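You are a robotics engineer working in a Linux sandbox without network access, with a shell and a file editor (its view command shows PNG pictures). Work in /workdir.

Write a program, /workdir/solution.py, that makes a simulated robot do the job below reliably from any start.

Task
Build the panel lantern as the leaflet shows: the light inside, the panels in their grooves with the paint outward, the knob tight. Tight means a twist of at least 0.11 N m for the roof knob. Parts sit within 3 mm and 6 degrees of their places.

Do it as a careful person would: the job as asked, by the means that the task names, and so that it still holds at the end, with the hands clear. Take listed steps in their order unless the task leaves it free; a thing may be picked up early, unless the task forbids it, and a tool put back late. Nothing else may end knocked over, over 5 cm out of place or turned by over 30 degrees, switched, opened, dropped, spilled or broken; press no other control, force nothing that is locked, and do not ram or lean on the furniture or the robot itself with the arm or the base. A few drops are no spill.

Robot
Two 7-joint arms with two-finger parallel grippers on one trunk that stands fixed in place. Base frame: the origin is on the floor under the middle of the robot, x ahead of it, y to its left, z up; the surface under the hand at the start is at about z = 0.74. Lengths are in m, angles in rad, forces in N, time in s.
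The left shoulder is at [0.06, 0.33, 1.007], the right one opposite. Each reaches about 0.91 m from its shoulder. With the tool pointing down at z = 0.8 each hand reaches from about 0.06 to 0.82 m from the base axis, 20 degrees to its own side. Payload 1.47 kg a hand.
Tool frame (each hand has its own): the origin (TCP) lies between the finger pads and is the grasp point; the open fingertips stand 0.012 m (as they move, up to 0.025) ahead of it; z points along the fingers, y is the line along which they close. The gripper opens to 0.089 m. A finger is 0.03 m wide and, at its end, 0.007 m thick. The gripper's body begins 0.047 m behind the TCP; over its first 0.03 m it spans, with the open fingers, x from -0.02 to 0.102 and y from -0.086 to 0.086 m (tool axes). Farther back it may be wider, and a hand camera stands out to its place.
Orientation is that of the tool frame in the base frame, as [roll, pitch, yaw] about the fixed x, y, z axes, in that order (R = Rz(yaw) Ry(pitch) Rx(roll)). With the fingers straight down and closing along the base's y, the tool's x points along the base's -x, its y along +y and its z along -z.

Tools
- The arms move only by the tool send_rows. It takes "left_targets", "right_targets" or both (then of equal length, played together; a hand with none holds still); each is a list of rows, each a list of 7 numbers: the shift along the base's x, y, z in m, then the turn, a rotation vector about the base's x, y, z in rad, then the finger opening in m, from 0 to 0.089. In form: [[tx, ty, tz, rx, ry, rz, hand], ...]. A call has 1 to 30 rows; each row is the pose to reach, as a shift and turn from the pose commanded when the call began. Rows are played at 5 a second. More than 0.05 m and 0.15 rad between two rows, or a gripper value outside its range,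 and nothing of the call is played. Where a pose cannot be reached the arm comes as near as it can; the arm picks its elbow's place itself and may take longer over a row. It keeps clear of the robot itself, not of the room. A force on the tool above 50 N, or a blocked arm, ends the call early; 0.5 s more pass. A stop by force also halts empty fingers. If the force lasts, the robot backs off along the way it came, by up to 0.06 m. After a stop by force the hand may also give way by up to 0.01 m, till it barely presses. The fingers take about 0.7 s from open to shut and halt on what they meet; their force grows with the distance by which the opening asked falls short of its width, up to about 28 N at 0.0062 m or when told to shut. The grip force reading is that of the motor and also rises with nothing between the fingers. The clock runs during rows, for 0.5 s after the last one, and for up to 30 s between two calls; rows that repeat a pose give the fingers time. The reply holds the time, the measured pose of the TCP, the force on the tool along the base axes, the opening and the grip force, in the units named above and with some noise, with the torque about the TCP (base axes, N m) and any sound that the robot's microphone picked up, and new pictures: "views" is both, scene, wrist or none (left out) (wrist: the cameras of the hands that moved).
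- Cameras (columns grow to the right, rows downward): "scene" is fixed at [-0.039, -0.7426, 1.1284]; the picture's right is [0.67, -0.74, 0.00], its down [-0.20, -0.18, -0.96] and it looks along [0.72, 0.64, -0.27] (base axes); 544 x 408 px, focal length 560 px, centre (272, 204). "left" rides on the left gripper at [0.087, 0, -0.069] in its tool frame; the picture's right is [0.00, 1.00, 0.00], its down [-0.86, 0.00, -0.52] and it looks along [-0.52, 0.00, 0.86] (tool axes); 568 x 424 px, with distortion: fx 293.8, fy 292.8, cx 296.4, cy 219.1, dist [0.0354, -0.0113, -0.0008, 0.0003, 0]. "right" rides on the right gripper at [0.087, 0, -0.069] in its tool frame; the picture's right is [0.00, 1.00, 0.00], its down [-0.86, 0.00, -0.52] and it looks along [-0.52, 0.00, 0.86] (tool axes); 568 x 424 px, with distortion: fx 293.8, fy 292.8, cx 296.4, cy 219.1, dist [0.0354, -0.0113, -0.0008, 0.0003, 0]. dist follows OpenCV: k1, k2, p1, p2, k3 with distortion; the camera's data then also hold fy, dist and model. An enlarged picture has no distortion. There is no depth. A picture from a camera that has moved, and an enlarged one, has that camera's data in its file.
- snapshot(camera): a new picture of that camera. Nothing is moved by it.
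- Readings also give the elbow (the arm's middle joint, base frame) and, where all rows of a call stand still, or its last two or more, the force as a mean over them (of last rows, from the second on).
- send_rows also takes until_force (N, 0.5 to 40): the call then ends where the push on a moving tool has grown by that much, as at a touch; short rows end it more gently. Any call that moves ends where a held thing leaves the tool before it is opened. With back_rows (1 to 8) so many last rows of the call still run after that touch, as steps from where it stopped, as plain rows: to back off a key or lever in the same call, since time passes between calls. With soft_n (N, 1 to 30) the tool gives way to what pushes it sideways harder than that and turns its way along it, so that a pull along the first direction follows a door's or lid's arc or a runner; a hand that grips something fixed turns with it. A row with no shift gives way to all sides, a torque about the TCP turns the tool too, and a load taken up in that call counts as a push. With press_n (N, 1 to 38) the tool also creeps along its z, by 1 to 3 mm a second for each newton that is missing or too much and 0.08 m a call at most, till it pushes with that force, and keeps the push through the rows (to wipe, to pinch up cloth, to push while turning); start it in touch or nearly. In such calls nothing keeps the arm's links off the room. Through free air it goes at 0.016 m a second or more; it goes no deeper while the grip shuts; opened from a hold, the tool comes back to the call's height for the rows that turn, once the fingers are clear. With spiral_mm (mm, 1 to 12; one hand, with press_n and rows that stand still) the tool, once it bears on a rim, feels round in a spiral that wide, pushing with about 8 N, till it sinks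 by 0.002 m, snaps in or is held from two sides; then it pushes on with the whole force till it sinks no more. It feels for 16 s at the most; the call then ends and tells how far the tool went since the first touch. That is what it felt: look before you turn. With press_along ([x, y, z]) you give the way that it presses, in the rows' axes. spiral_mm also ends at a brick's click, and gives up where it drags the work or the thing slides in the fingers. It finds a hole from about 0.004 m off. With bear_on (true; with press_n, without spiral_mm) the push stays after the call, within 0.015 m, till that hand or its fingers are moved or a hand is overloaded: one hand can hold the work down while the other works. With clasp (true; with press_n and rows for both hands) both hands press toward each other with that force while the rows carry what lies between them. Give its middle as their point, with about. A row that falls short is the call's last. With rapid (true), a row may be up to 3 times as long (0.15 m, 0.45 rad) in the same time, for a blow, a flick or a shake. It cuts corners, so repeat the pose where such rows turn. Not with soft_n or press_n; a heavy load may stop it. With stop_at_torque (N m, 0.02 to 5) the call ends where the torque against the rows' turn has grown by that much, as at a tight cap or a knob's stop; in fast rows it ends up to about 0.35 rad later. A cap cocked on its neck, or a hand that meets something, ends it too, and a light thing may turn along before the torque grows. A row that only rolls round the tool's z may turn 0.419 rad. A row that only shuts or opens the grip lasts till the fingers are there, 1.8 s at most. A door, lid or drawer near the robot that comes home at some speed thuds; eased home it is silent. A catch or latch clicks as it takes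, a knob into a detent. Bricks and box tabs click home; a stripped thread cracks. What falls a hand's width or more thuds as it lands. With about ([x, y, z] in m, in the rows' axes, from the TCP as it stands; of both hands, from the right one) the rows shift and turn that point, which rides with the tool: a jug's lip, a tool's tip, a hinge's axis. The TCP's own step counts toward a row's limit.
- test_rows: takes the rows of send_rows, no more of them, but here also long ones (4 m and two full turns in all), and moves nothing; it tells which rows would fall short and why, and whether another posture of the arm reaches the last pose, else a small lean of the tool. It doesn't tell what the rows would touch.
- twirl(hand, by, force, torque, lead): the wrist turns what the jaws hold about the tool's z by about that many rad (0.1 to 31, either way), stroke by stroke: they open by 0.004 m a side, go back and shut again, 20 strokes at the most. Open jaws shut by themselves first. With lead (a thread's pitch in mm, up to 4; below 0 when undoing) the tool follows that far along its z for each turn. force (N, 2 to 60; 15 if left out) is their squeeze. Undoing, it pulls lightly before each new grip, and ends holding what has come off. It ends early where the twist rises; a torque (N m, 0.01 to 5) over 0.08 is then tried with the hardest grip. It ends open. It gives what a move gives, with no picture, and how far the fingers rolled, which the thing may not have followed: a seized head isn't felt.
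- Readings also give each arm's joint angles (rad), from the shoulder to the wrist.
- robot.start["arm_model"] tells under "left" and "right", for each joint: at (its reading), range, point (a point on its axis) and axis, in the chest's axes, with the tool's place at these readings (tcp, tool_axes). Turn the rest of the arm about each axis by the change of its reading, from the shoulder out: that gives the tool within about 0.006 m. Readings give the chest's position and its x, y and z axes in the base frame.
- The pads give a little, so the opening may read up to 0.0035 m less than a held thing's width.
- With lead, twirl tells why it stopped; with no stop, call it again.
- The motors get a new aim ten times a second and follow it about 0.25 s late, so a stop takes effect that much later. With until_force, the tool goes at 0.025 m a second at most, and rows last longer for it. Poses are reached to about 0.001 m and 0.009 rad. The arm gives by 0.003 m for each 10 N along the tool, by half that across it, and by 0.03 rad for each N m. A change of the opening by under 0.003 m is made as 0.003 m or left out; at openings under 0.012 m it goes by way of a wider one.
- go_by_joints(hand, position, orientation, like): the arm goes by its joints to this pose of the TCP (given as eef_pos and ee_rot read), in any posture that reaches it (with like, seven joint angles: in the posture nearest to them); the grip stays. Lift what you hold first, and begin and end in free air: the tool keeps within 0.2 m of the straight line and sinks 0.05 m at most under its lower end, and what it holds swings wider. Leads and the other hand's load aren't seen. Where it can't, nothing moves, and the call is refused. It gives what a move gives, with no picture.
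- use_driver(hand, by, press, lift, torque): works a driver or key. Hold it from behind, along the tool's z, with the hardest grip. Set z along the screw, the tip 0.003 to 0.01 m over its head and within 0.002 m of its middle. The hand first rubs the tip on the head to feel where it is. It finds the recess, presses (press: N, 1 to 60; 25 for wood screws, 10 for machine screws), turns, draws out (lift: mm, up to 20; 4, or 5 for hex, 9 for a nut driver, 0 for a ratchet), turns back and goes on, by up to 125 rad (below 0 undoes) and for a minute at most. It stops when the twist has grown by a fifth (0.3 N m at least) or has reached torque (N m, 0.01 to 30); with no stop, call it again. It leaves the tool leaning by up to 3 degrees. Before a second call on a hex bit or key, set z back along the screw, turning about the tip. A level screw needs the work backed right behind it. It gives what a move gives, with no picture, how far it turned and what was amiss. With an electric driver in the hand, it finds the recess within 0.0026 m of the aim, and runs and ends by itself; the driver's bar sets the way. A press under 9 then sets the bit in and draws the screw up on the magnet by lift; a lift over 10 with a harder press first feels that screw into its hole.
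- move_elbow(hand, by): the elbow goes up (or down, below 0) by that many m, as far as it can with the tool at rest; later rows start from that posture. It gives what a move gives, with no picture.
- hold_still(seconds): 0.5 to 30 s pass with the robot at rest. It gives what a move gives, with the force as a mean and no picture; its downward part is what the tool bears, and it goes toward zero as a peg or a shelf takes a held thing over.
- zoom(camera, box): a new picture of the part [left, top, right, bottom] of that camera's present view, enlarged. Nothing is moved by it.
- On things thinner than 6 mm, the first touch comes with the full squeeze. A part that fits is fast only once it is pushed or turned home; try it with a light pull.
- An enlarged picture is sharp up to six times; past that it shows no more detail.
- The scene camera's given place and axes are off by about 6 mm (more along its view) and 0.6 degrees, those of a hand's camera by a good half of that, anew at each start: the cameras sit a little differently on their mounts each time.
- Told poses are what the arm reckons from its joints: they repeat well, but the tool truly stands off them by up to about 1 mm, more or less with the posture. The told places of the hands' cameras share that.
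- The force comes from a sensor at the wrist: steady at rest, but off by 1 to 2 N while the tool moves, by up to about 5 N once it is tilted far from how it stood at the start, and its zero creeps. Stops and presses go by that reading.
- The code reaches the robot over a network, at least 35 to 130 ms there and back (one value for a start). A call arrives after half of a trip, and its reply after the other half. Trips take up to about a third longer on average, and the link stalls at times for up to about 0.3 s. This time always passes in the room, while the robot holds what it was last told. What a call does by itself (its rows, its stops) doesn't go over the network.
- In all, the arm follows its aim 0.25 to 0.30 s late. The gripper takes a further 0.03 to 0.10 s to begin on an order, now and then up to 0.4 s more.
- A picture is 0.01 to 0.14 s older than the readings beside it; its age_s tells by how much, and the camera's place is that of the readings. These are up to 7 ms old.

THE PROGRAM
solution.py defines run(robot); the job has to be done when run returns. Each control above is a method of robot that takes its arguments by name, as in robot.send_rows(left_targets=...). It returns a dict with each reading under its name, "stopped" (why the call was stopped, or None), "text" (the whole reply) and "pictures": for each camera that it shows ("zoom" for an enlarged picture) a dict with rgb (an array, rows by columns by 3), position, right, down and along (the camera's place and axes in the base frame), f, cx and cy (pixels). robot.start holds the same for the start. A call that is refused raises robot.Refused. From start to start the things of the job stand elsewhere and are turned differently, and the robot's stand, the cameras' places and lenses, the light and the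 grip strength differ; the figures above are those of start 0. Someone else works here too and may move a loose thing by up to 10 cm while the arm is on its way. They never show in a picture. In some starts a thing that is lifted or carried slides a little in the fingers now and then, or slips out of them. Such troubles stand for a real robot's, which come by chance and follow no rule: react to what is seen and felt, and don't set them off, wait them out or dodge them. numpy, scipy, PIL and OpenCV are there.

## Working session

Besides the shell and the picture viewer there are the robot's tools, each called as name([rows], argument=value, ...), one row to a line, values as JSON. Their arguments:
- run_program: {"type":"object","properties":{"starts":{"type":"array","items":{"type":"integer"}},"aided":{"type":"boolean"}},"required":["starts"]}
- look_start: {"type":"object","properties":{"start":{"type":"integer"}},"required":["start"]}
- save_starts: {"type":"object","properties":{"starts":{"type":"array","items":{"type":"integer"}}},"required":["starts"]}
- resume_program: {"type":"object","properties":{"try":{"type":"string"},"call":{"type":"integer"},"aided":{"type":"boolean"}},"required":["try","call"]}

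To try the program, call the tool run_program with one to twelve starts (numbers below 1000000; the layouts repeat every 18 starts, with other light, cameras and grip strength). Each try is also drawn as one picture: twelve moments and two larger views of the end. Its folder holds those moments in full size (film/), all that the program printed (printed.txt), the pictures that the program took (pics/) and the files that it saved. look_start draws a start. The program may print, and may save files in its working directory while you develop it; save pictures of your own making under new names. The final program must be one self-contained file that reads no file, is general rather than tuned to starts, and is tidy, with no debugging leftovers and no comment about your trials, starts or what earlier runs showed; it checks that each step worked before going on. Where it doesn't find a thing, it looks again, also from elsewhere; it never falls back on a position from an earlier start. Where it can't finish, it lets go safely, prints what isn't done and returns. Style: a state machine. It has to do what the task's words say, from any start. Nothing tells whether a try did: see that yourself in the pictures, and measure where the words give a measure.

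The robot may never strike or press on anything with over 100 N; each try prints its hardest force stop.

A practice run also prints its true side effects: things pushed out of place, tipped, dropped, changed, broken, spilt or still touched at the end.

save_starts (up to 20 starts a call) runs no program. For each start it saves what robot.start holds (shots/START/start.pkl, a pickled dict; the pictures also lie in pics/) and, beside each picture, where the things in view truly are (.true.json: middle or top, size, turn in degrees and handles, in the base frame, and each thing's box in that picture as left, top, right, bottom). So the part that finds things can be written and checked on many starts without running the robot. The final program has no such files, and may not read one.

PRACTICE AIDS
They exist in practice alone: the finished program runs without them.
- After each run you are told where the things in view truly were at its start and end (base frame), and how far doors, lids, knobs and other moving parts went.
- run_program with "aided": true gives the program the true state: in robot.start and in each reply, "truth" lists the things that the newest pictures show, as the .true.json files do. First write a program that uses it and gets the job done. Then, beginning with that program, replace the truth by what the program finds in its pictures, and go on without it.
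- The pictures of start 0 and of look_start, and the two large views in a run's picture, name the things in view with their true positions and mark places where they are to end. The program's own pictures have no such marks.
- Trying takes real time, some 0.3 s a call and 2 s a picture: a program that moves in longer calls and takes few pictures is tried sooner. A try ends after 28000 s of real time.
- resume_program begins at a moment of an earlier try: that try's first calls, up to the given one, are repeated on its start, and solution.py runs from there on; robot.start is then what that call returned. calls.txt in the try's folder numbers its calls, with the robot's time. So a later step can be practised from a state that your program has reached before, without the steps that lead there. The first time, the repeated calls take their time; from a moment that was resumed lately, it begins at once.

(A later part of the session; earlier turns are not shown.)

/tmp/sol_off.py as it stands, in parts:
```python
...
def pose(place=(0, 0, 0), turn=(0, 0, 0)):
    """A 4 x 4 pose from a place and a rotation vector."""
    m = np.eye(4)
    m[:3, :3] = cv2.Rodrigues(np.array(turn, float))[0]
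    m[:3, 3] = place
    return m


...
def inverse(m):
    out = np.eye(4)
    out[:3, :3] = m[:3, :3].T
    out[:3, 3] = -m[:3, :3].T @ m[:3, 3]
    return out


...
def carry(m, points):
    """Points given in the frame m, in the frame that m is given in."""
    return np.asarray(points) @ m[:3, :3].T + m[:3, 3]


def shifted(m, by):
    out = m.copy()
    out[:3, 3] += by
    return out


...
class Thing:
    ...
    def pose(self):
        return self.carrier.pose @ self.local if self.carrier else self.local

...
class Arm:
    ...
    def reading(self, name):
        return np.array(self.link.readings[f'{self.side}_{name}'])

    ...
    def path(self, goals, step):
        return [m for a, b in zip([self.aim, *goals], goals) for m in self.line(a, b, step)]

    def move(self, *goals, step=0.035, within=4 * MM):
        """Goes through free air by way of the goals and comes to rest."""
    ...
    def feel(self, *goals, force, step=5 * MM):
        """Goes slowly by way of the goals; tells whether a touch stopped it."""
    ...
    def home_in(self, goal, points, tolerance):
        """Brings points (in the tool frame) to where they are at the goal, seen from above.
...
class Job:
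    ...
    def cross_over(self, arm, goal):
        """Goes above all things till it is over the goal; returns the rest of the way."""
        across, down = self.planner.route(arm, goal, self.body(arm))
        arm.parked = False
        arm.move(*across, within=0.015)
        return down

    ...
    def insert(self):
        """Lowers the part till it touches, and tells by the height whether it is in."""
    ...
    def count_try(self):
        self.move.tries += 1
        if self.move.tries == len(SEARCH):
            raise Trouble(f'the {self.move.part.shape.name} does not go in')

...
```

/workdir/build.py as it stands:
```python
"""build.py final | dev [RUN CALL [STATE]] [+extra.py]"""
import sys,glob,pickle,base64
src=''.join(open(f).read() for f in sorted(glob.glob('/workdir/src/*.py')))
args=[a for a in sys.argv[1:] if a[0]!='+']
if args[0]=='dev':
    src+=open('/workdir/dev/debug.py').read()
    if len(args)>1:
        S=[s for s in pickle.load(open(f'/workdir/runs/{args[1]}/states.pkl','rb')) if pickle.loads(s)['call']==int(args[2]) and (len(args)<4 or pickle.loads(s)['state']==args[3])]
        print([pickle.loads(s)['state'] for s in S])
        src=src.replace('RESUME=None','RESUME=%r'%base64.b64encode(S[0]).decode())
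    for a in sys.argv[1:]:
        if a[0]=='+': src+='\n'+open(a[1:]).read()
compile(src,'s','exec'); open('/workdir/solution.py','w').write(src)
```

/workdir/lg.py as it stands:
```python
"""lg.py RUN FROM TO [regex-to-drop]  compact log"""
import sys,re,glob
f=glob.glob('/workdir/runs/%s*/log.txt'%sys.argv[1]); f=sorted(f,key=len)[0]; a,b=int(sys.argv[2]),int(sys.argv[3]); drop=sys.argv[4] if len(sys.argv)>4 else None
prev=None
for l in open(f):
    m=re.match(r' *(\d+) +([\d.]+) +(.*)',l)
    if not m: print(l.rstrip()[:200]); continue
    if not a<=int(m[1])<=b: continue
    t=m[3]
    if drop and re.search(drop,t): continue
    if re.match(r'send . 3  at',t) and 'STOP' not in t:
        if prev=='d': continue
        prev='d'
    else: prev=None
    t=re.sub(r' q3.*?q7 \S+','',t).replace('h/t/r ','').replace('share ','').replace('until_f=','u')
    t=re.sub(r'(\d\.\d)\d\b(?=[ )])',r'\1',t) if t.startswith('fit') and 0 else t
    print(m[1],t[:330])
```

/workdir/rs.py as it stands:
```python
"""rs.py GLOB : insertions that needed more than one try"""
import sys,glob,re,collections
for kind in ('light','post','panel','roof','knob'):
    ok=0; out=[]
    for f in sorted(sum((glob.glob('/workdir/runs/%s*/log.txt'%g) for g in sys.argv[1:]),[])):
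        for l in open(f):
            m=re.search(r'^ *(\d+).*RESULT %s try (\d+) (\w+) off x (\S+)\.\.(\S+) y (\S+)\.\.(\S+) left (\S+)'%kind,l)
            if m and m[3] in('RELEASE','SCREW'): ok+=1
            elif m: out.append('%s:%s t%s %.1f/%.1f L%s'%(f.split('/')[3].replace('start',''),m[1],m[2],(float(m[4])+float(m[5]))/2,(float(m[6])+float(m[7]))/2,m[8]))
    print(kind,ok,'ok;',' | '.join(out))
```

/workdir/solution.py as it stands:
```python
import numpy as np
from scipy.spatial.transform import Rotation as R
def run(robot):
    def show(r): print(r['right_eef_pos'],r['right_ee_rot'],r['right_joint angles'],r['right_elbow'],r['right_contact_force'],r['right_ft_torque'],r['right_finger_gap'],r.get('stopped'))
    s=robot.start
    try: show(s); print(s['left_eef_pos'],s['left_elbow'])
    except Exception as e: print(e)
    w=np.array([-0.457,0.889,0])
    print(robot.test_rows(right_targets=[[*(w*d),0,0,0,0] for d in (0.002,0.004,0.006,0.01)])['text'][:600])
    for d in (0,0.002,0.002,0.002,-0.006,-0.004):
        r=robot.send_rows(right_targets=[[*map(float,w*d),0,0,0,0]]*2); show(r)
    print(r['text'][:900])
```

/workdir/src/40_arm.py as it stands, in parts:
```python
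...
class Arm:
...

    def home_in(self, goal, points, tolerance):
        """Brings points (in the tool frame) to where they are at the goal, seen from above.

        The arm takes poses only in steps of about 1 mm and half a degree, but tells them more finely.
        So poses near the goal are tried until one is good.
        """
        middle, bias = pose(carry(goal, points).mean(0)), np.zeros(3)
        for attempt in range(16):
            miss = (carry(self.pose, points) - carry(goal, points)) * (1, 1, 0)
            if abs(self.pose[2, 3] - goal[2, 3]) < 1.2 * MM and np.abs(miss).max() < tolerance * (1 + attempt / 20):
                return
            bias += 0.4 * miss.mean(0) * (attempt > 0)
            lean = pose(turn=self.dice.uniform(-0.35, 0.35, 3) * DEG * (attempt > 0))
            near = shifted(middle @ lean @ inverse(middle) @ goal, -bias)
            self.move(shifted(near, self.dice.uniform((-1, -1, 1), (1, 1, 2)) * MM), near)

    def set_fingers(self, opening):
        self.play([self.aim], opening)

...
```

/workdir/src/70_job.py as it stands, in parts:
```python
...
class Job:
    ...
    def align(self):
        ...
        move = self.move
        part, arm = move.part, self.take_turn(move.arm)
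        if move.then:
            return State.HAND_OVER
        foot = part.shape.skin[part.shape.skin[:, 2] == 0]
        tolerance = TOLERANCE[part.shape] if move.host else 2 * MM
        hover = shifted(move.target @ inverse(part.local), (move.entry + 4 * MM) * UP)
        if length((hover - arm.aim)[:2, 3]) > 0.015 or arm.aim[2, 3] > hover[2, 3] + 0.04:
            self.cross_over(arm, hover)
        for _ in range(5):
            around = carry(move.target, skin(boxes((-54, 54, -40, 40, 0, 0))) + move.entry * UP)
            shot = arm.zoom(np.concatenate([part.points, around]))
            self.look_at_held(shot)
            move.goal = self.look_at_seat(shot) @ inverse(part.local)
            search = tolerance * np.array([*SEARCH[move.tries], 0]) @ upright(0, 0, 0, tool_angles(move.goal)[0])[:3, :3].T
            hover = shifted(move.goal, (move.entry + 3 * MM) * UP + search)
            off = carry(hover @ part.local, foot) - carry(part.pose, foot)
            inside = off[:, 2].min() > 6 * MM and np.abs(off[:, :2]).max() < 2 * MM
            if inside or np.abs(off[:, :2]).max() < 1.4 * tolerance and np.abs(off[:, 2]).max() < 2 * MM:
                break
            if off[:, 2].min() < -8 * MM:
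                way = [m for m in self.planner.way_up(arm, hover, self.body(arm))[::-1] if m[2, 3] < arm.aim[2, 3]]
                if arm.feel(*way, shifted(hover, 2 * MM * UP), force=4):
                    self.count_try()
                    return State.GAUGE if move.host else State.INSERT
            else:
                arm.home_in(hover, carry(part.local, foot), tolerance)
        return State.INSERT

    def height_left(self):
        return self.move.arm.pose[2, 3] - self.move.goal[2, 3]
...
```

```bash
cd /workdir; cat > /tmp/e21.py <<'EOF'
import sys; sys.path.insert(0,'dev'); from ed import *
cut(A,"    def home_in(self, goal, points, tolerance):","    def set_fingers",
'''    def home_in(self, goal, points, tolerance, unloaded):
        """Brings points (in the tool frame) to where they are at the goal, seen from above.

        The arm takes poses only in steps of about 1 mm and half a degree, but tells them more finely.
        So poses near the goal are tried until one is good. Tells whether the tool bears on something:
        `unloaded` is the upward force that it reads in free air.
        """
        middle, bias = pose(carry(goal, points).mean(0)), np.zeros(3)
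        for attempt in range(16):
            if self.reading('contact_force')[2] > unloaded + 1.5 and attempt:
                return True
            miss = (carry(self.pose, points) - carry(goal, points)) * (1, 1, 0)
            if abs(self.pose[2, 3] - goal[2, 3]) < 1.2 * MM and np.abs(miss).max() < tolerance * (1 + attempt / 20):
                break
            bias += 0.4 * miss.mean(0) * (attempt > 0)
            lean = pose(turn=self.dice.uniform(-0.35, 0.35, 3) * DEG * (attempt > 0))
            near = shifted(middle @ lean @ inverse(middle) @ goal, -bias)
            self.move(shifted(near, self.dice.uniform((-1, -1, 1), (1, 1, 2)) * MM), near)
        return False

''')
sub(J,"""            self.cross_over(arm, hover)
        for _ in range(5):
""","""            self.cross_over(arm, hover)
        unloaded = arm.reading('contact_force')[2]
        for _ in range(5):
""")
cut(J,"                if arm.feel(*way, shifted(hover, 2 * MM * UP), force=4):","        return State.INSERT\n\n    def height_left",
"""                touched = arm.feel(*way, shifted(hover, 2 * MM * UP), force=4)
            else:
                touched = arm.home_in(hover, carry(part.local, foot), tolerance, unloaded)
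            if touched:
                self.count_try()
                return State.GAUGE if move.host else State.INSERT
""")
EOF
python3 /tmp/e21.py; python3 build.py dev; python3 lg.py 032_start113 684 712 | cut -c1-170
```

```text
684 send l 2  at 635.1 187.6 780.4 -13.1 -0.2 -0.0 F [ 0.  -0.3  0.3] Tz -0.04 gap 86.1 
685 send l 1  at 635.1 187.7 780.5 -13.0 -0.2 -0.0 F [-0.1 -0.1  0.4] Tz -0.04 gap 74.3 
686 send l 4  at 635.3 187.8 802.1 -13.0 -0.2 -0.0 F [ 0.  -0.3  0.1] Tz -0.04 gap 74.3 
686 ALIGN panel 4 left panel try 0
686 HAND_OVER panel 4 left panel try 0
687 send l 19  at 460.4 39.2 1012.3 74.9 -44.9 0.1 F [ 0.5 -4.5 -2.9] Tz -0.23 gap 74.3 
688 fit panel [688] 0.85 n 105 d (-0.40 -1.77 -2.04 | 0.04 -0.07 0.11) at 465.0 58.2 967.2 T 1.1 0.9 -0.3 y0 t45
689 send r 12  at 429.0 -67.8 1097.7 -14.8 0.3 45.3 F [-1.3  0.6 -0.9] Tz -0.17 gap 22.5 
690 send r 4  at 440.5 -26.6 1055.3 -14.8 0.3 45.3 F [-1.   0.6 -0.9] Tz -0.13 gap 22.5 
691 fit panel [691] 0.82 n 120 d (0.43 0.12 -0.37 | -0.19 0.27 -0.32) at 465.6 58.5 967.1 T -0.7 0.6 -0.2 y0 t45
692 send r 9 u4 at 448.3 1.6 1026.8 -15.4 -0.6 45.3 F [-1.   0.7 -0.8] Tz -0.13 gap 22.5 
693 send r 1  at 449.2 1.1 1026.7 -15.4 -0.6 45.3 F [-1.6  0.2 -0.7] Tz -0.14 gap 4.0 
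694 send l 1  at 460.5 39.3 1012.5 74.9 -44.8 0.1 F [ 0.5 -4.6 -2.8] Tz -0.23 gap 86.1 
695 send l 5  at 475.0 94.2 1069.0 75.1 -44.9 -0.1 F [ 0.3 -4.8 -2.7] Tz -0.21 gap 86.1 
695 ALIGN panel 4 right panel try 0
696 send l 16  at 379.3 419.9 1079.9 -0.2 30.3 0.1 F [-0.9  0.3 -0.5] Tz -0.07 gap 86.1 
697 send r 22  at 628.5 3.4 966.9 128.4 0.2 0.1 F [-0.9  0.1 -0.1] Tz -0.01 gap 4.0 
698 fit panel [698] 1.00 n 38 d (0.77 -0.06 -0.11 | -0.15 -0.50 0.01) at 627.0 5.2 882.6 T -1.3 1.2 -0.6 y-0 t1
698 fit base [698] 0.92 n 580 d (-0.01 -1.31 0.65 | 0.00 0.00 0.04) at 595.9 -23.4 740.7 T -0.9 0.4 -0.7 y1 t0
698 fit post [698] 0.94 n 49 d (-0.05 -0.36 0.00 | -0.21 -0.06 -0.51) at 656.6 -30.2 748.7 T -0.5 0.4 -0.7 y0 t0
698 fit post [698] 0.89 n 66 d (-0.04 -0.00 0.02 | 0.07 0.07 -0.20) at 602.9 37.0 748.7 T -0.8 1.0 -0.7 y1 t0
699 send r 6 u4 at 629.2 2.4 941.9 128.3 -0.5 0.4 F [-0.8  0.2  0.1] Tz -0.01 gap 4.0 
700 fit panel [700] 1.00 n 32 d (-0.15 -0.20 0.08 | -0.00 0.15 -0.01) at 628.2 3.2 857.6 T -1.3 1.6 0.4 y-0 t0
700 fit base [700] 0.93 n 538 d (-0.13 0.04 0.40 | 0.00 0.00 0.02) at 595.7 -23.5 740.4 T -0.7 0.5 -0.4 y1 t0
700 fit post [700] 0.98 n 61 d (0.03 -0.02 0.01 | 0.05 0.00 -0.08) at 602.7 36.9 748.4 T -0.7 1.0 -0.4 y1 t0
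701 send r 3  at 629.1 2.6 940.0 128.3 -0.5 0.4 F [-0.6  0.2 -0.1] Tz -0.01 gap 4.0 
711 fit panel [711] 1.00 n 32 d (-0.05 -0.28 0.31 | -0.09 0.02 -0.01) at 629.8 3.1 855.6 T -0.6 1.0 0.4 y-0 t0
711 fit base [711] 0.92 n 543 d (0.14 0.23 0.63 | 0.00 0.00 -0.01) at 595.7 -23.2 740.6 T -0.7 0.2 -0.6 y1 t0
711 fit post [711] 0.98 n 62 d (0.02 -0.02 0.01 | 0.05 -0.00 -0.16) at 602.7 37.2 748.6 T -0.6 0.8 -0.6 y1 t0
712 send r 3  at 628.8 2.5 939.3 128.3 -0.1 0.6 F [-0.9 -0.1 -0.1] Tz -0.01 gap 4.0 
```

run_program(starts=[212,213,214,215,216,217,218,219,220,221,222,223], aided=true)

```text
start 212: the program ran to its end; ended at 832 s after 441 calls; force stops 0; side effects: none; picture: runs/041_start212/film.png
truly, at the start (base frame, m): lantern base middle [0.508, -0.018, 0.751], turned 83.0 degrees; battery tea light middle [0.69, -0.009, 0.758], turned 163.0 degrees; grooved post middle [0.627, -0.076, 0.806], turned -98.0 degrees; grooved post middle [0.619, -0.136, 0.806], turned 82.0 degrees; grooved post middle [0.686, -0.084, 0.806], turned -8.0 degrees; grooved post middle [0.678, -0.143, 0.806], turned 172.0 degrees; poured panel middle [0.518, 0.204, 0.792], turned -106.0 degrees; poured panel middle [0.563, 0.191, 0.792], turned -106.0 degrees; poured panel middle [0.604, 0.18, 0.792], turned -106.0 degrees; poured panel middle [0.65, 0.167, 0.792], turned -106.0 degrees; lantern roof middle [0.496, -0.192, 0.76], turned -89.0 degrees; roof knob middle [0.758, -0.339, 0.754], turned 71.0 degrees; slotted block middle [0.584, 0.185, 0.751], turned -106.0 degrees; post block middle [0.652, -0.11, 0.752], turned -98.0 degrees
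truly, at the end (base frame, m): lantern base middle [0.509, -0.018, 0.751], turned 82.0 degrees; battery tea light middle [0.508, -0.019, 0.774], turned 154.0 degrees; grooved post middle [0.472, 0.031, 0.806], turned -98.0 degrees; grooved post middle [0.558, 0.018, 0.806], turned 172.0 degrees; grooved post middle [0.545, -0.067, 0.806], turned 82.0 degrees; grooved post middle [0.46, -0.055, 0.806], turned -8.0 degrees; poured panel middle [0.516, 0.024, 0.806], turned 171.0 degrees; poured panel middle [0.466, -0.012, 0.806], turned -98.0 degrees; poured panel middle [0.503, -0.061, 0.806], turned -8.0 degrees; poured panel middle [0.552, -0.025, 0.806], turned 82.0 degrees; lantern roof middle [0.509, -0.019, 0.872], turned -98.0 degrees; roof knob middle [0.509, -0.019, 0.895], turned 91.0 degrees
The lantern is built.

start 213: the program ran to its end; ended at 858 s after 453 calls; force stops 0; side effects: none; picture: runs/041_start213/film.png
truly, at the start (base frame, m): lantern base middle [0.584, -0.095, 0.751], turned -10.0 degrees; battery tea light middle [0.622, 0.224, 0.758], turned 94.0 degrees; grooved post middle [0.659, -0.229, 0.806], turned -87.0 degrees; grooved post middle [0.662, -0.288, 0.806], turned 93.0 degrees; grooved post middle [0.719, -0.225, 0.806], turned 3.0 degrees; grooved post middle [0.722, -0.285, 0.806], turned -177.0 degrees; poured panel middle [0.5, 0.067, 0.792], turned -87.0 degrees; poured panel middle [0.547, 0.07, 0.792], turned -87.0 degrees; poured panel middle [0.59, 0.073, 0.792], turned -87.0 degrees; poured panel middle [0.637, 0.075, 0.792], turned -87.0 degrees; lantern roof middle [0.53, -0.348, 0.76], turned -139.0 degrees; slotted block middle [0.569, 0.071, 0.751], turned -87.0 degrees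; drying rack middle [-0.06, -0.698, 0.879], turned 180.0 degrees
truly, at the end (base frame, m): lantern base middle [0.544, -0.08, 0.751], turned -11.0 degrees; battery tea light middle [0.544, -0.079, 0.774], turned 53.0 degrees; grooved post middle [0.51, -0.029, 0.806], turned -100.0 degrees; grooved post middle [0.595, -0.046, 0.806], turned 170.0 degrees; grooved post middle [0.578, -0.13, 0.806], turned 79.0 degrees; grooved post middle [0.494, -0.113, 0.806], turned -11.0 degrees; poured panel middle [0.552, -0.037, 0.806], turned 169.0 degrees; poured panel middle [0.502, -0.071, 0.806], turned -101.0 degrees; poured panel middle [0.535, -0.122, 0.806], turned -11.0 degrees; poured panel middle [0.587, -0.087, 0.806], turned 79.0 degrees; lantern roof middle [0.544, -0.08, 0.872], turned 170.0 degrees; roof knob middle [0.544, -0.08, 0.895], turned -73.0 degrees
ALIGN: the left hand did not arrive: stopped in row 6 (left hand): the held thing left the tool; the commanded pose is now the measured one
The lantern is built.

start 214: the program ran to its end; ended at 755 s after 371 calls; force stops 0; side effects: none; picture: runs/041_start214/film.png
truly, at the start (base frame, m): lantern base middle [0.538, 0.01, 0.751], turned -92.0 degrees; battery tea light middle [0.497, 0.18, 0.758], turned 86.0 degrees; grooved post middle [0.595, -0.169, 0.806], turned -91.0 degrees; grooved post middle [0.594, -0.229, 0.806], turned 89.0 degrees; grooved post middle [0.655, -0.17, 0.806], turned -1.0 degrees; grooved post middle [0.654, -0.23, 0.806], turned 179.0 degrees; poured panel middle [0.586, 0.154, 0.792], turned -87.0 degrees; poured panel middle [0.633, 0.157, 0.792], turned -87.0 degrees; poured panel middle [0.676, 0.159, 0.792], turned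 -87.0 degrees; poured panel middle [0.723, 0.162, 0.792], turned -87.0 degrees; lantern roof middle [0.69, -0.438, 0.76], turned -140.0 degrees; roof knob middle [0.527, -0.343, 0.754], turned -169.0 degrees; post block middle [0.624, -0.199, 0.752], turned -91.0 degrees; slotted block middle [0.655, 0.158, 0.751], turned -87.0 degrees
truly, at the end (base frame, m): lantern base middle [0.538, 0.009, 0.751], turned -89.0 degrees; battery tea light middle [0.538, 0.009, 0.774], turned 57.0 degrees; grooved post middle [0.494, 0.051, 0.806], turned -89.0 degrees; grooved post middle [0.58, 0.053, 0.806], turned -179.0 degrees; grooved post middle [0.582, -0.033, 0.806], turned 91.0 degrees; grooved post middle [0.496, -0.035, 0.806], turned 1.0 degrees; poured panel middle [0.538, 0.052, 0.806], turned -179.0 degrees; poured panel middle [0.495, 0.009, 0.806], turned -89.0 degrees; poured panel middle [0.538, -0.034, 0.806], turned 0.0 degrees; poured panel middle [0.581, 0.009, 0.806], turned 90.0 degrees; lantern roof middle [0.538, 0.009, 0.872], turned -89.0 degrees; roof knob middle [0.538, 0.009, 0.895], turned -139.0 degrees
ALIGN: the right hand did not arrive: stopped in row 13 (right hand): the held thing left the tool; the commanded pose is now the measured one
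The lantern is built.

start 215: the program ran to its end; ended at 774 s after 384 calls; force stops 0; side effects: none; picture: runs/041_start215/film.png
truly, at the start (base frame, m): lantern base middle [0.64, -0.065, 0.751], turned 141.0 degrees; battery tea light middle [0.492, 0.015, 0.758], turned 73.0 degrees; grooved post middle [0.664, -0.227, 0.806], turned -116.0 degrees; grooved post middle [0.638, -0.281, 0.806], turned 64.0 degrees; grooved post middle [0.718, -0.253, 0.806], turned -26.0 degrees; grooved post middle [0.692, -0.307, 0.806], turned 154.0 degrees; poured panel middle [0.573, 0.098, 0.792], turned -72.0 degrees; poured panel middle [0.618, 0.112, 0.792], turned -72.0 degrees; poured panel middle [0.658, 0.125, 0.792], turned -72.0 degrees; poured panel middle [0.703, 0.14, 0.792], turned -72.0 degrees; lantern roof middle [0.502, -0.364, 0.76], turned 43.0 degrees; roof knob middle [0.695, -0.388, 0.754], turned 4.0 degrees; slotted block middle [0.638, 0.119, 0.751], turned -72.0 degrees; post block middle [0.678, -0.267, 0.752], turned -116.0 degrees
truly, at the end (base frame, m): lantern base middle [0.56, -0.06, 0.751], turned 124.0 degrees; battery tea light middle [0.56, -0.059, 0.774], turned 46.0 degrees; grooved post middle [0.572, 0.0, 0.806], turned -146.0 degrees; grooved post middle [0.62, -0.072, 0.806], turned 124.0 degrees; grooved post middle [0.548, -0.119, 0.806], turned 34.0 degrees; grooved post middle [0.5, -0.048, 0.806], turned -56.0 degrees; poured panel middle [0.596, -0.036, 0.806], turned 124.0 degrees; poured panel middle [0.536, -0.024, 0.806], turned -147.0 degrees; poured panel middle [0.524, -0.083, 0.806], turned -57.0 degrees; poured panel middle [0.584, -0.096, 0.806], turned 33.0 degrees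; lantern roof middle [0.56, -0.06, 0.872], turned 124.0 degrees; roof knob middle [0.56, -0.06, 0.895], turned 39.0 degrees
The lantern is built.

start 216: the program ran to its end; ended at 934 s after 478 calls; force stops 0; side effects: none; picture: runs/041_start216/film.png
truly, at the start (base frame, m): lantern base middle [0.704, -0.036, 0.751], turned 178.0 degrees; battery tea light middle [0.614, 0.244, 0.758], turned 39.0 degrees; grooved post middle [0.673, -0.194, 0.806], turned -82.0 degrees; grooved post middle [0.681, -0.253, 0.806], turned 98.0 degrees; grooved post middle [0.733, -0.186, 0.806], turned 8.0 degrees; grooved post middle [0.741, -0.245, 0.806], turned -172.0 degrees; poured panel middle [0.537, 0.118, 0.792], turned -81.0 degrees; poured panel middle [0.584, 0.126, 0.792], turned -81.0 degrees; poured panel middle [0.626, 0.133, 0.792], turned -81.0 degrees; poured panel middle [0.673, 0.14, 0.792], turned -81.0 degrees; lantern roof middle [0.657, -0.386, 0.76], turned 26.0 degrees; roof knob middle [0.549, -0.041, 0.754], turned -74.0 degrees; post block middle [0.707, -0.22, 0.752], turned -82.0 degrees; slotted block middle [0.605, 0.129, 0.751], turned -81.0 degrees; lantern leaflet middle [0.899, 0.0, 0.873], turned -91.0 degrees
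truly, at the end (base frame, m): lantern base middle [0.588, -0.023, 0.751], turned 167.0 degrees; battery tea light middle [0.588, -0.024, 0.774], turned 26.0 degrees; grooved post middle [0.556, 0.028, 0.806], turned -102.0 degrees; grooved post middle [0.639, 0.009, 0.806], turned 168.0 degrees; grooved post middle [0.62, -0.075, 0.806], turned 77.0 degrees; grooved post middle [0.536, -0.055, 0.806], turned -12.0 degrees; poured panel middle [0.598, 0.019, 0.806], turned 167.0 degrees; poured panel middle [0.546, -0.014, 0.806], turned -103.0 degrees; poured panel middle [0.578, -0.065, 0.806], turned -13.0 degrees; poured panel middle [0.63, -0.033, 0.806], turned 77.0 degrees; lantern roof middle [0.588, -0.023, 0.872], turned -12.0 degrees; roof knob middle [0.588, -0.023, 0.895], turned -55.0 degrees
The lantern is built.

start 217: the program ran to its end; ended at 779 s after 408 calls; force stops 0; side effects: none; picture: runs/041_start217/film.png
truly, at the start (base frame, m): lantern base middle [0.645, -0.109, 0.751], turned 6.0 degrees; battery tea light middle [0.755, 0.22, 0.758], turned 136.0 degrees; grooved post middle [0.673, -0.253, 0.806], turned -84.0 degrees; grooved post middle [0.679, -0.313, 0.806], turned 96.0 degrees; grooved post middle [0.733, -0.247, 0.806], turned 6.0 degrees; grooved post middle [0.739, -0.307, 0.806], turned -174.0 degrees; poured panel middle [0.541, 0.066, 0.792], turned -83.0 degrees; poured panel middle [0.588, 0.072, 0.792], turned -83.0 degrees; poured panel middle [0.63, 0.077, 0.792], turned -83.0 degrees; poured panel middle [0.677, 0.083, 0.792], turned -83.0 degrees; lantern roof middle [0.556, -0.303, 0.76], turned -7.0 degrees; roof knob middle [0.699, -0.471, 0.754], turned -43.0 degrees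; slotted block middle [0.609, 0.075, 0.751], turned -83.0 degrees; drying rack middle [-0.01, -0.748, 0.879], turned 180.0 degrees
truly, at the end (base frame, m): lantern base middle [0.571, -0.067, 0.751], turned 14.0 degrees; battery tea light middle [0.571, -0.067, 0.774], turned 90.0 degrees; grooved post middle [0.603, -0.015, 0.806], turned -166.0 degrees; grooved post middle [0.519, -0.035, 0.806], turned -76.0 degrees; grooved post middle [0.539, -0.119, 0.806], turned 14.0 degrees; grooved post middle [0.623, -0.099, 0.806], turned 104.0 degrees; poured panel middle [0.561, -0.025, 0.806], turned -166.0 degrees; poured panel middle [0.529, -0.077, 0.806], turned -77.0 degrees; poured panel middle [0.581, -0.109, 0.806], turned 14.0 degrees; poured panel middle [0.613, -0.057, 0.806], turned 103.0 degrees; lantern roof middle [0.571, -0.067, 0.872], turned 14.0 degrees; roof knob middle [0.571, -0.067, 0.895], turned -30.0 degrees
The lantern is built.

start 218: the program ran to its end; ended at 1130 s after 576 calls; force stops 0; side effects: none; picture: runs/041_start218/film.png
truly, at the start (base frame, m): lantern base middle [0.643, -0.03, 0.751], turned -66.0 degrees; battery tea light middle [0.625, 0.255, 0.758], turned 122.0 degrees; grooved post middle [0.663, -0.207, 0.806], turned -91.0 degrees; grooved post middle [0.662, -0.267, 0.806], turned 89.0 degrees; grooved post middle [0.723, -0.208, 0.806], turned -1.0 degrees; grooved post middle [0.722, -0.268, 0.806], turned 179.0 degrees; poured panel middle [0.564, 0.13, 0.792], turned -94.0 degrees; poured panel middle [0.611, 0.127, 0.792], turned -94.0 degrees; poured panel middle [0.654, 0.124, 0.792], turned -94.0 degrees; poured panel middle [0.701, 0.121, 0.792], turned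 -94.0 degrees; lantern roof middle [0.552, -0.272, 0.76], turned 88.0 degrees; roof knob middle [0.632, -0.414, 0.754], turned 172.0 degrees; slotted block middle [0.632, 0.125, 0.751], turned -94.0 degrees; post block middle [0.692, -0.238, 0.752], turned -91.0 degrees
truly, at the end (base frame, m): lantern base middle [0.598, -0.038, 0.751], turned -63.0 degrees; battery tea light middle [0.599, -0.038, 0.774], turned 90.0 degrees; grooved post middle [0.54, -0.019, 0.806], turned -63.0 degrees; grooved post middle [0.617, 0.02, 0.806], turned -153.0 degrees; grooved post middle [0.656, -0.057, 0.806], turned 117.0 degrees; grooved post middle [0.579, -0.096, 0.806], turned 27.0 degrees; poured panel middle [0.579, 0.0, 0.806], turned -153.0 degrees; poured panel middle [0.56, -0.058, 0.806], turned -63.0 degrees; poured panel middle [0.618, -0.077, 0.806], turned 27.0 degrees; poured panel middle [0.637, -0.02, 0.806], turned 117.0 degrees; lantern roof middle [0.598, -0.039, 0.872], turned 117.0 degrees; roof knob middle [0.598, -0.039, 0.895], turned -161.0 degrees
ALIGN: the right hand did not arrive: stopped in row 12 (right hand): the held thing left the tool; the commanded pose is now the measured one
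CHOOSE: the post is not where it was
GAUGE: the panel does not touch down where it should
GAUGE: the left hand did not arrive: out of reach
The lantern is built.

start 219: the program ran to its end; ended at 892 s after 507 calls; force stops 0; side effects: none; picture: runs/041_start219/film.png
truly, at the start (base frame, m): lantern base middle [0.574, -0.025, 0.751], turned 171.0 degrees; battery tea light middle [0.723, 0.277, 0.758], turned 86.0 degrees; grooved post middle [0.633, -0.183, 0.806], turned -90.0 degrees; grooved post middle [0.633, -0.243, 0.806], turned 90.0 degrees; grooved post middle [0.693, -0.183, 0.806], turned 0.0 degrees; grooved post middle [0.693, -0.243, 0.806], turned -180.0 degrees; poured panel middle [0.499, 0.188, 0.792], turned -102.0 degrees; poured panel middle [0.545, 0.178, 0.792], turned -102.0 degrees; poured panel middle [0.587, 0.169, 0.792], turned -102.0 degrees; poured panel middle [0.633, 0.16, 0.792], turned -102.0 degrees; lantern roof middle [0.565, -0.362, 0.76], turned -14.0 degrees; roof knob middle [0.729, -0.324, 0.754], turned 134.0 degrees; slotted block middle [0.566, 0.174, 0.751], turned -102.0 degrees
truly, at the end (base frame, m): lantern base middle [0.575, -0.026, 0.751], turned 171.0 degrees; battery tea light middle [0.574, -0.026, 0.774], turned 46.0 degrees; grooved post middle [0.539, 0.023, 0.806], turned -99.0 degrees; grooved post middle [0.624, 0.009, 0.806], turned 171.0 degrees; grooved post middle [0.61, -0.076, 0.806], turned 81.0 degrees; grooved post middle [0.525, -0.062, 0.806], turned -9.0 degrees; poured panel middle [0.582, 0.016, 0.806], turned 171.0 degrees; poured panel middle [0.532, -0.019, 0.806], turned -100.0 degrees; poured panel middle [0.567, -0.069, 0.806],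 turned -10.0 degrees; poured panel middle [0.617, -0.033, 0.806], turned 80.0 degrees; lantern roof middle [0.575, -0.027, 0.872], turned -9.0 degrees; roof knob middle [0.575, -0.027, 0.895], turned 156.0 degrees
The lantern is built.

start 220: the program ran to its end; ended at 886 s after 438 calls; force stops 0; side effects: none; picture: runs/041_start220/film.png
truly, at the start (base frame, m): lantern base middle [0.698, -0.075, 0.751], turned -70.0 degrees; battery tea light middle [0.524, 0.0, 0.758], turned 5.0 degrees; grooved post middle [0.706, -0.298, 0.806], turned -87.0 degrees; grooved post middle [0.709, -0.358, 0.806], turned 93.0 degrees; grooved post middle [0.766, -0.295, 0.806], turned 3.0 degrees; grooved post middle [0.769, -0.354, 0.806], turned -177.0 degrees; poured panel middle [0.635, 0.147, 0.792], turned -103.0 degrees; poured panel middle [0.681, 0.137, 0.792], turned -103.0 degrees; poured panel middle [0.722, 0.127, 0.792], turned -103.0 degrees; poured panel middle [0.768, 0.117, 0.792], turned -103.0 degrees; lantern roof middle [0.586, -0.309, 0.76], turned -87.0 degrees; roof knob middle [0.502, -0.149, 0.754], turned 77.0 degrees; slotted block middle [0.701, 0.132, 0.751], turned -103.0 degrees
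truly, at the end (base frame, m): lantern base middle [0.606, -0.01, 0.751], turned -67.0 degrees; battery tea light middle [0.605, -0.01, 0.774], turned -3.0 degrees; grooved post middle [0.629, 0.046, 0.806], turned -157.0 degrees; grooved post middle [0.549, 0.013, 0.806], turned -67.0 degrees; grooved post middle [0.582, -0.066, 0.806], turned 23.0 degrees; grooved post middle [0.662, -0.033, 0.806], turned 113.0 degrees; poured panel middle [0.589, 0.03, 0.806], turned -157.0 degrees; poured panel middle [0.566, -0.027, 0.806], turned -67.0 degrees; poured panel middle [0.623, -0.05, 0.806], turned 23.0 degrees; poured panel middle [0.645, 0.007, 0.806], turned 113.0 degrees; lantern roof middle [0.606, -0.01, 0.872], turned -67.0 degrees; roof knob middle [0.606, -0.01, 0.895], turned 101.0 degrees
The lantern is built.

start 221: the program ran to its end; ended at 1070 s after 526 calls; force stops 0; side effects: none; picture: runs/041_start221/film.png
truly, at the start (base frame, m): lantern base middle [0.601, -0.025, 0.751], turned 39.0 degrees; battery tea light middle [0.747, 0.016, 0.758], turned -132.0 degrees; grooved post middle [0.657, -0.255, 0.806], turned -83.0 degrees; grooved post middle [0.664, -0.314, 0.806], turned 97.0 degrees; grooved post middle [0.717, -0.248, 0.806], turned 7.0 degrees; grooved post middle [0.724, -0.307, 0.806], turned -173.0 degrees; poured panel middle [0.557, 0.193, 0.792], turned -97.0 degrees; poured panel middle [0.604, 0.187, 0.792], turned -97.0 degrees; poured panel middle [0.646, 0.182, 0.792], turned -97.0 degrees; poured panel middle [0.693, 0.176, 0.792], turned -97.0 degrees; lantern roof middle [0.524, -0.356, 0.76], turned 118.0 degrees; roof knob middle [0.557, -0.204, 0.754], turned -72.0 degrees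; post block middle [0.69, -0.281, 0.752], turned -83.0 degrees; slotted block middle [0.625, 0.185, 0.751], turned -97.0 degrees
truly, at the end (base frame, m): lantern base middle [0.59, -0.025, 0.751], turned 33.0 degrees; battery tea light middle [0.59, -0.026, 0.774], turned -159.0 degrees; grooved post middle [0.603, 0.034, 0.806], turned -147.0 degrees; grooved post middle [0.53, -0.012, 0.806], turned -57.0 degrees; grooved post middle [0.577, -0.085, 0.806], turned 33.0 degrees; grooved post middle [0.649, -0.039, 0.806], turned 123.0 degrees; poured panel middle [0.567, 0.011, 0.806], turned -148.0 degrees; poured panel middle [0.553, -0.049, 0.806], turned -58.0 degrees; poured panel middle [0.613, -0.062, 0.806], turned 33.0 degrees; poured panel middle [0.626, -0.003, 0.806], turned 122.0 degrees; lantern roof middle [0.589, -0.025, 0.872], turned 123.0 degrees; roof knob middle [0.589, -0.025, 0.895], turned -40.0 degrees
ALIGN: the left hand did not arrive: stopped in row 7 (left hand): the held thing left the tool; the commanded pose is now the measured one
ALIGN: the right hand did not arrive: stopped in row 4 (right hand): the held thing left the tool; the commanded pose is now the measured one
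The lantern is built.

start 222: the program ran to its end; ended at 774 s after 414 calls; force stops 0; side effects: none; picture: runs/041_start222/film.png
truly, at the start (base frame, m): lantern base middle [0.605, -0.035, 0.751], turned -99.0 degrees; battery tea light middle [0.466, 0.024, 0.758], turned -72.0 degrees; grooved post middle [0.699, -0.201, 0.806], turned -109.0 degrees; grooved post middle [0.679, -0.258, 0.806], turned 71.0 degrees; grooved post middle [0.755, -0.22, 0.806], turned -19.0 degrees; grooved post middle [0.736, -0.277, 0.806], turned 161.0 degrees; poured panel middle [0.527, 0.148, 0.792], turned -72.0 degrees; poured panel middle [0.572, 0.163, 0.792], turned -72.0 degrees; poured panel middle [0.613, 0.176, 0.792], turned -72.0 degrees; poured panel middle [0.657, 0.191, 0.792], turned -72.0 degrees; lantern roof middle [0.546, -0.288, 0.76], turned 62.0 degrees; roof knob middle [0.721, -0.083, 0.754], turned -58.0 degrees; slotted block middle [0.592, 0.169, 0.751], turned -72.0 degrees; drying rack middle [-0.06, -0.698, 0.879], turned 180.0 degrees
truly, at the end (base frame, m): lantern base middle [0.587, -0.02, 0.751], turned -103.0 degrees; battery tea light middle [0.587, -0.02, 0.774], turned -86.0 degrees; grooved post middle [0.555, 0.031, 0.806], turned -103.0 degrees; grooved post middle [0.639, 0.012, 0.806], turned 167.0 degrees; grooved post middle [0.619, -0.072, 0.806], turned 77.0 degrees; grooved post middle [0.535, -0.053, 0.806], turned -13.0 degrees; poured panel middle [0.597, 0.022, 0.806], turned 167.0 degrees; poured panel middle [0.545, -0.01, 0.806], turned -103.0 degrees; poured panel middle [0.577, -0.063, 0.806], turned -13.0 degrees; poured panel middle [0.629, -0.03, 0.806], turned 77.0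 degrees; lantern roof middle [0.587, -0.021, 0.872], turned 78.0 degrees; roof knob middle [0.587, -0.021, 0.895], turned -70.0 degrees
The lantern is built.

start 223: the program ran to its end; ended at 794 s after 378 calls; force stops 0; side effects: none; picture: runs/041_start223/film.png
truly, at the start (base frame, m): lantern base middle [0.681, -0.02, 0.751], turned 11.0 degrees; battery tea light middle [0.507, 0.06, 0.758], turned 95.0 degrees; grooved post middle [0.673, -0.191, 0.806], turned -90.0 degrees; grooved post middle [0.673, -0.251, 0.806], turned 90.0 degrees; grooved post middle [0.733, -0.19, 0.806], turned 0.0 degrees; grooved post middle [0.733, -0.25, 0.806], turned -180.0 degrees; poured panel middle [0.549, 0.215, 0.792], turned -118.0 degrees; poured panel middle [0.591, 0.193, 0.792], turned -118.0 degrees; poured panel middle [0.629, 0.174, 0.792], turned -118.0 degrees; poured panel middle [0.671, 0.152, 0.792], turned -118.0 degrees; lantern roof middle [0.527, -0.326, 0.76], turned 132.0 degrees; roof knob middle [0.603, -0.155, 0.754], turned -156.0 degrees; slotted block middle [0.61, 0.183, 0.751], turned -118.0 degrees; post block middle [0.703, -0.22, 0.752], turned -90.0 degrees
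truly, at the end (base frame, m): lantern base middle [0.614, 0.006, 0.751], turned 18.0 degrees; battery tea light middle [0.613, 0.007, 0.774], turned 84.0 degrees; grooved post middle [0.56, 0.034, 0.806], turned -72.0 degrees; grooved post middle [0.642, 0.061, 0.806], turned -162.0 degrees; grooved post middle [0.668, -0.021, 0.806], turned 108.0 degrees; grooved post middle [0.587, -0.048, 0.806], turned 19.0 degrees; poured panel middle [0.601, 0.048, 0.806], turned -162.0 degrees; poured panel middle [0.573, -0.006, 0.806], turned -72.0 degrees; poured panel middle [0.628, -0.035, 0.806], turned 18.0 degrees; poured panel middle [0.655, 0.02, 0.806], turned 108.0 degrees; lantern roof middle [0.614, 0.007, 0.872], turned -161.0 degrees; roof knob middle [0.614, 0.007, 0.895], turned -167.0 degrees
PICK: the roof is not where it was
The lantern is built.
```

```bash
cd /workdir; grep -n "TROUBLE\|RESULT\|PLAN" runs/041_start218/log.txt | cut -c1-140 | sed -n 1,60p; python3 rs.py 041 | tail -20
```

```text
75: 40   85.2    PLAN light lean 0 to base w 38 ov 12
98: 56  114.5 RESULT light try 0 RELEASE off x 0.24..0.25 y -0.01..-0.01 left 1.0
111: 64  126.5    PLAN post lean 0 to base w 20 ov 32
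156: 99  175.0 RESULT post try 0 RELEASE off x -0.01..0.06 y -0.24..-0.17 left 1.1
169:107  184.2    PLAN post lean 0 to base w 20 ov 32
180:114  196.0 TROUBLE the right hand did not arrive: stopped in row 12 (right hand): the held thing left the tool; the commanded pose is no
221:150  254.5    PLAN post lean 90 to table lean 0 w 20 ov 20
234:159  289.9 RESULT post try 1 RELEASE off x 62.10..91.25 y -11.14..29.12 left -15.0
243:163  294.6 TROUBLE the post is not where it was
286:201  359.2    PLAN post lean 90 to table lean 0 w 20 ov 19
302:213  408.9 RESULT post try 0 RELEASE off x -0.34..-0.26 y 0.27..0.34 left -0.0
312:218  419.2    PLAN post lean 0 to base w 20 ov 32
344:243  462.2 RESULT post try 0 RELEASE off x -0.20..-0.11 y -0.28..-0.19 left -0.8
358:252  475.0    PLAN post lean 0 to base w 20 ov 32
391:277  515.7 RESULT post try 0 RELEASE off x 0.02..0.08 y 0.08..0.15 left -0.6
404:285  525.4    PLAN post lean 0 to base w 20 ov 32
449:321  576.2 RESULT post try 0 RELEASE off x -0.17..-0.15 y 0.02..0.04 left 0.5
465:330  589.8    PLAN panel lean 1 to base w 4 ov 28
519:368  647.2 RESULT panel try 0 RELEASE off x -0.04..-0.02 y -0.19..0.08 left -0.2
534:376  658.3    PLAN panel lean 0 to base w 4 ov 28
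572:394  683.0 RESULT panel try 1 GAUGE off x -3.39..-3.38 y 6.25..6.47 left 89.2
576:396  686.8 TROUBLE the panel does not touch down where it should
604:408  697.8 RESULT panel try 1 GAUGE off x -2.90..-2.83 y 3.23..4.26 left 90.0
611:413  704.1 TROUBLE the left hand did not arrive: out of reach
640:435  737.0 RESULT panel try 0 RELEASE off x -0.03..-0.02 y -0.00..0.04 left 0.1
652:440  742.4    PLAN panel lean 2 to base w 4 ov 28
692:468  790.3 RESULT panel try 0 RELEASE off x 0.15..0.15 y -0.06..0.03 left 0.0
707:476  803.5    PLAN panel lean 0 to base w 4 ov 28
738:495  839.5 RESULT panel try 0 RELEASE off x 0.07..0.09 y -0.36..-0.03 left -0.2
752:502  847.5    PLAN panel lean 0 to base w 4 ov 28
794:528  891.1 RESULT panel try 0 RELEASE off x 0.23..0.23 y 0.14..0.18 left -0.4
806:535  902.8    PLAN roof lean 0 to base w 36 ov 17
824:547  924.0 RESULT roof try 0 RELEASE off x -0.48..0.43 y -0.11..0.80 left -0.2
838:556  937.0    PLAN knob lean 0 to roof w 28 ov 16
859:570  960.2 RESULT knob try 0 SCREW off x 0.04..0.10 y -0.35..-0.28 left 8.4
light 14 ok; 
post 50 ok; 041_212:160 t1 0.1/0.3 L12.6 | 041_212:196 t1 0.1/0.1 L12.9 | 041_212:221 t2 0.2/0.2 L12.4 | 041_212:229 t3 0.8/-0.1 L13.4 | 041_213:122 t1 -0.2/0.0 L12.1 | 041_213:155 t1 0.3/0.0 L12.7 | 041_213:174 t2 0.3/-0.2 L12.8 | 041_213:179 t3 -0.2/0.7 L12.8 | 041_216:169 t1 0.1/0.0 L12.5 | 041_217:82 t1 0.0/0.2 L12.1 | 041_217:165 t1 0.1/-0.1 L12.5 | 041_219:94 t1 0.3/-0.1 L13.9 | 041_219:175 t1 -0.1/0.1 L12.1 | 041_219:213 t1 0.2/-0.2 L12.6 | 041_220:133 t1 0.2/-0.1 L12.4 | 041_220:141 t2 0.2/0.1 L12.9 | 041_220:154 t3 -0.5/0.1 L13.0 | 041_220:163 t4 0.5/0.2 L13.5 | 041_220:206 t1 -0.1/0.3 L12.3 | 041_221:182 t1 -0.1/0.0 L11.4 | 041_222:149 t1 0.2/0.0 L13.2 | 041_223:85 t1 -0.3/0.1 L12.2 | 041_223:122 t1 -0.0/0.2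 L12.6
panel 50 ok; 041_218:394 t1 -3.4/6.4 L89.2 | 041_218:408 t1 -2.9/3.7 L90.0 | 041_219:355 t1 -0.1/0.1 L90.6 | 041_219:387 t2 -0.1/-0.1 L8.6
roof 12 ok; 
knob 13 ok; 
```

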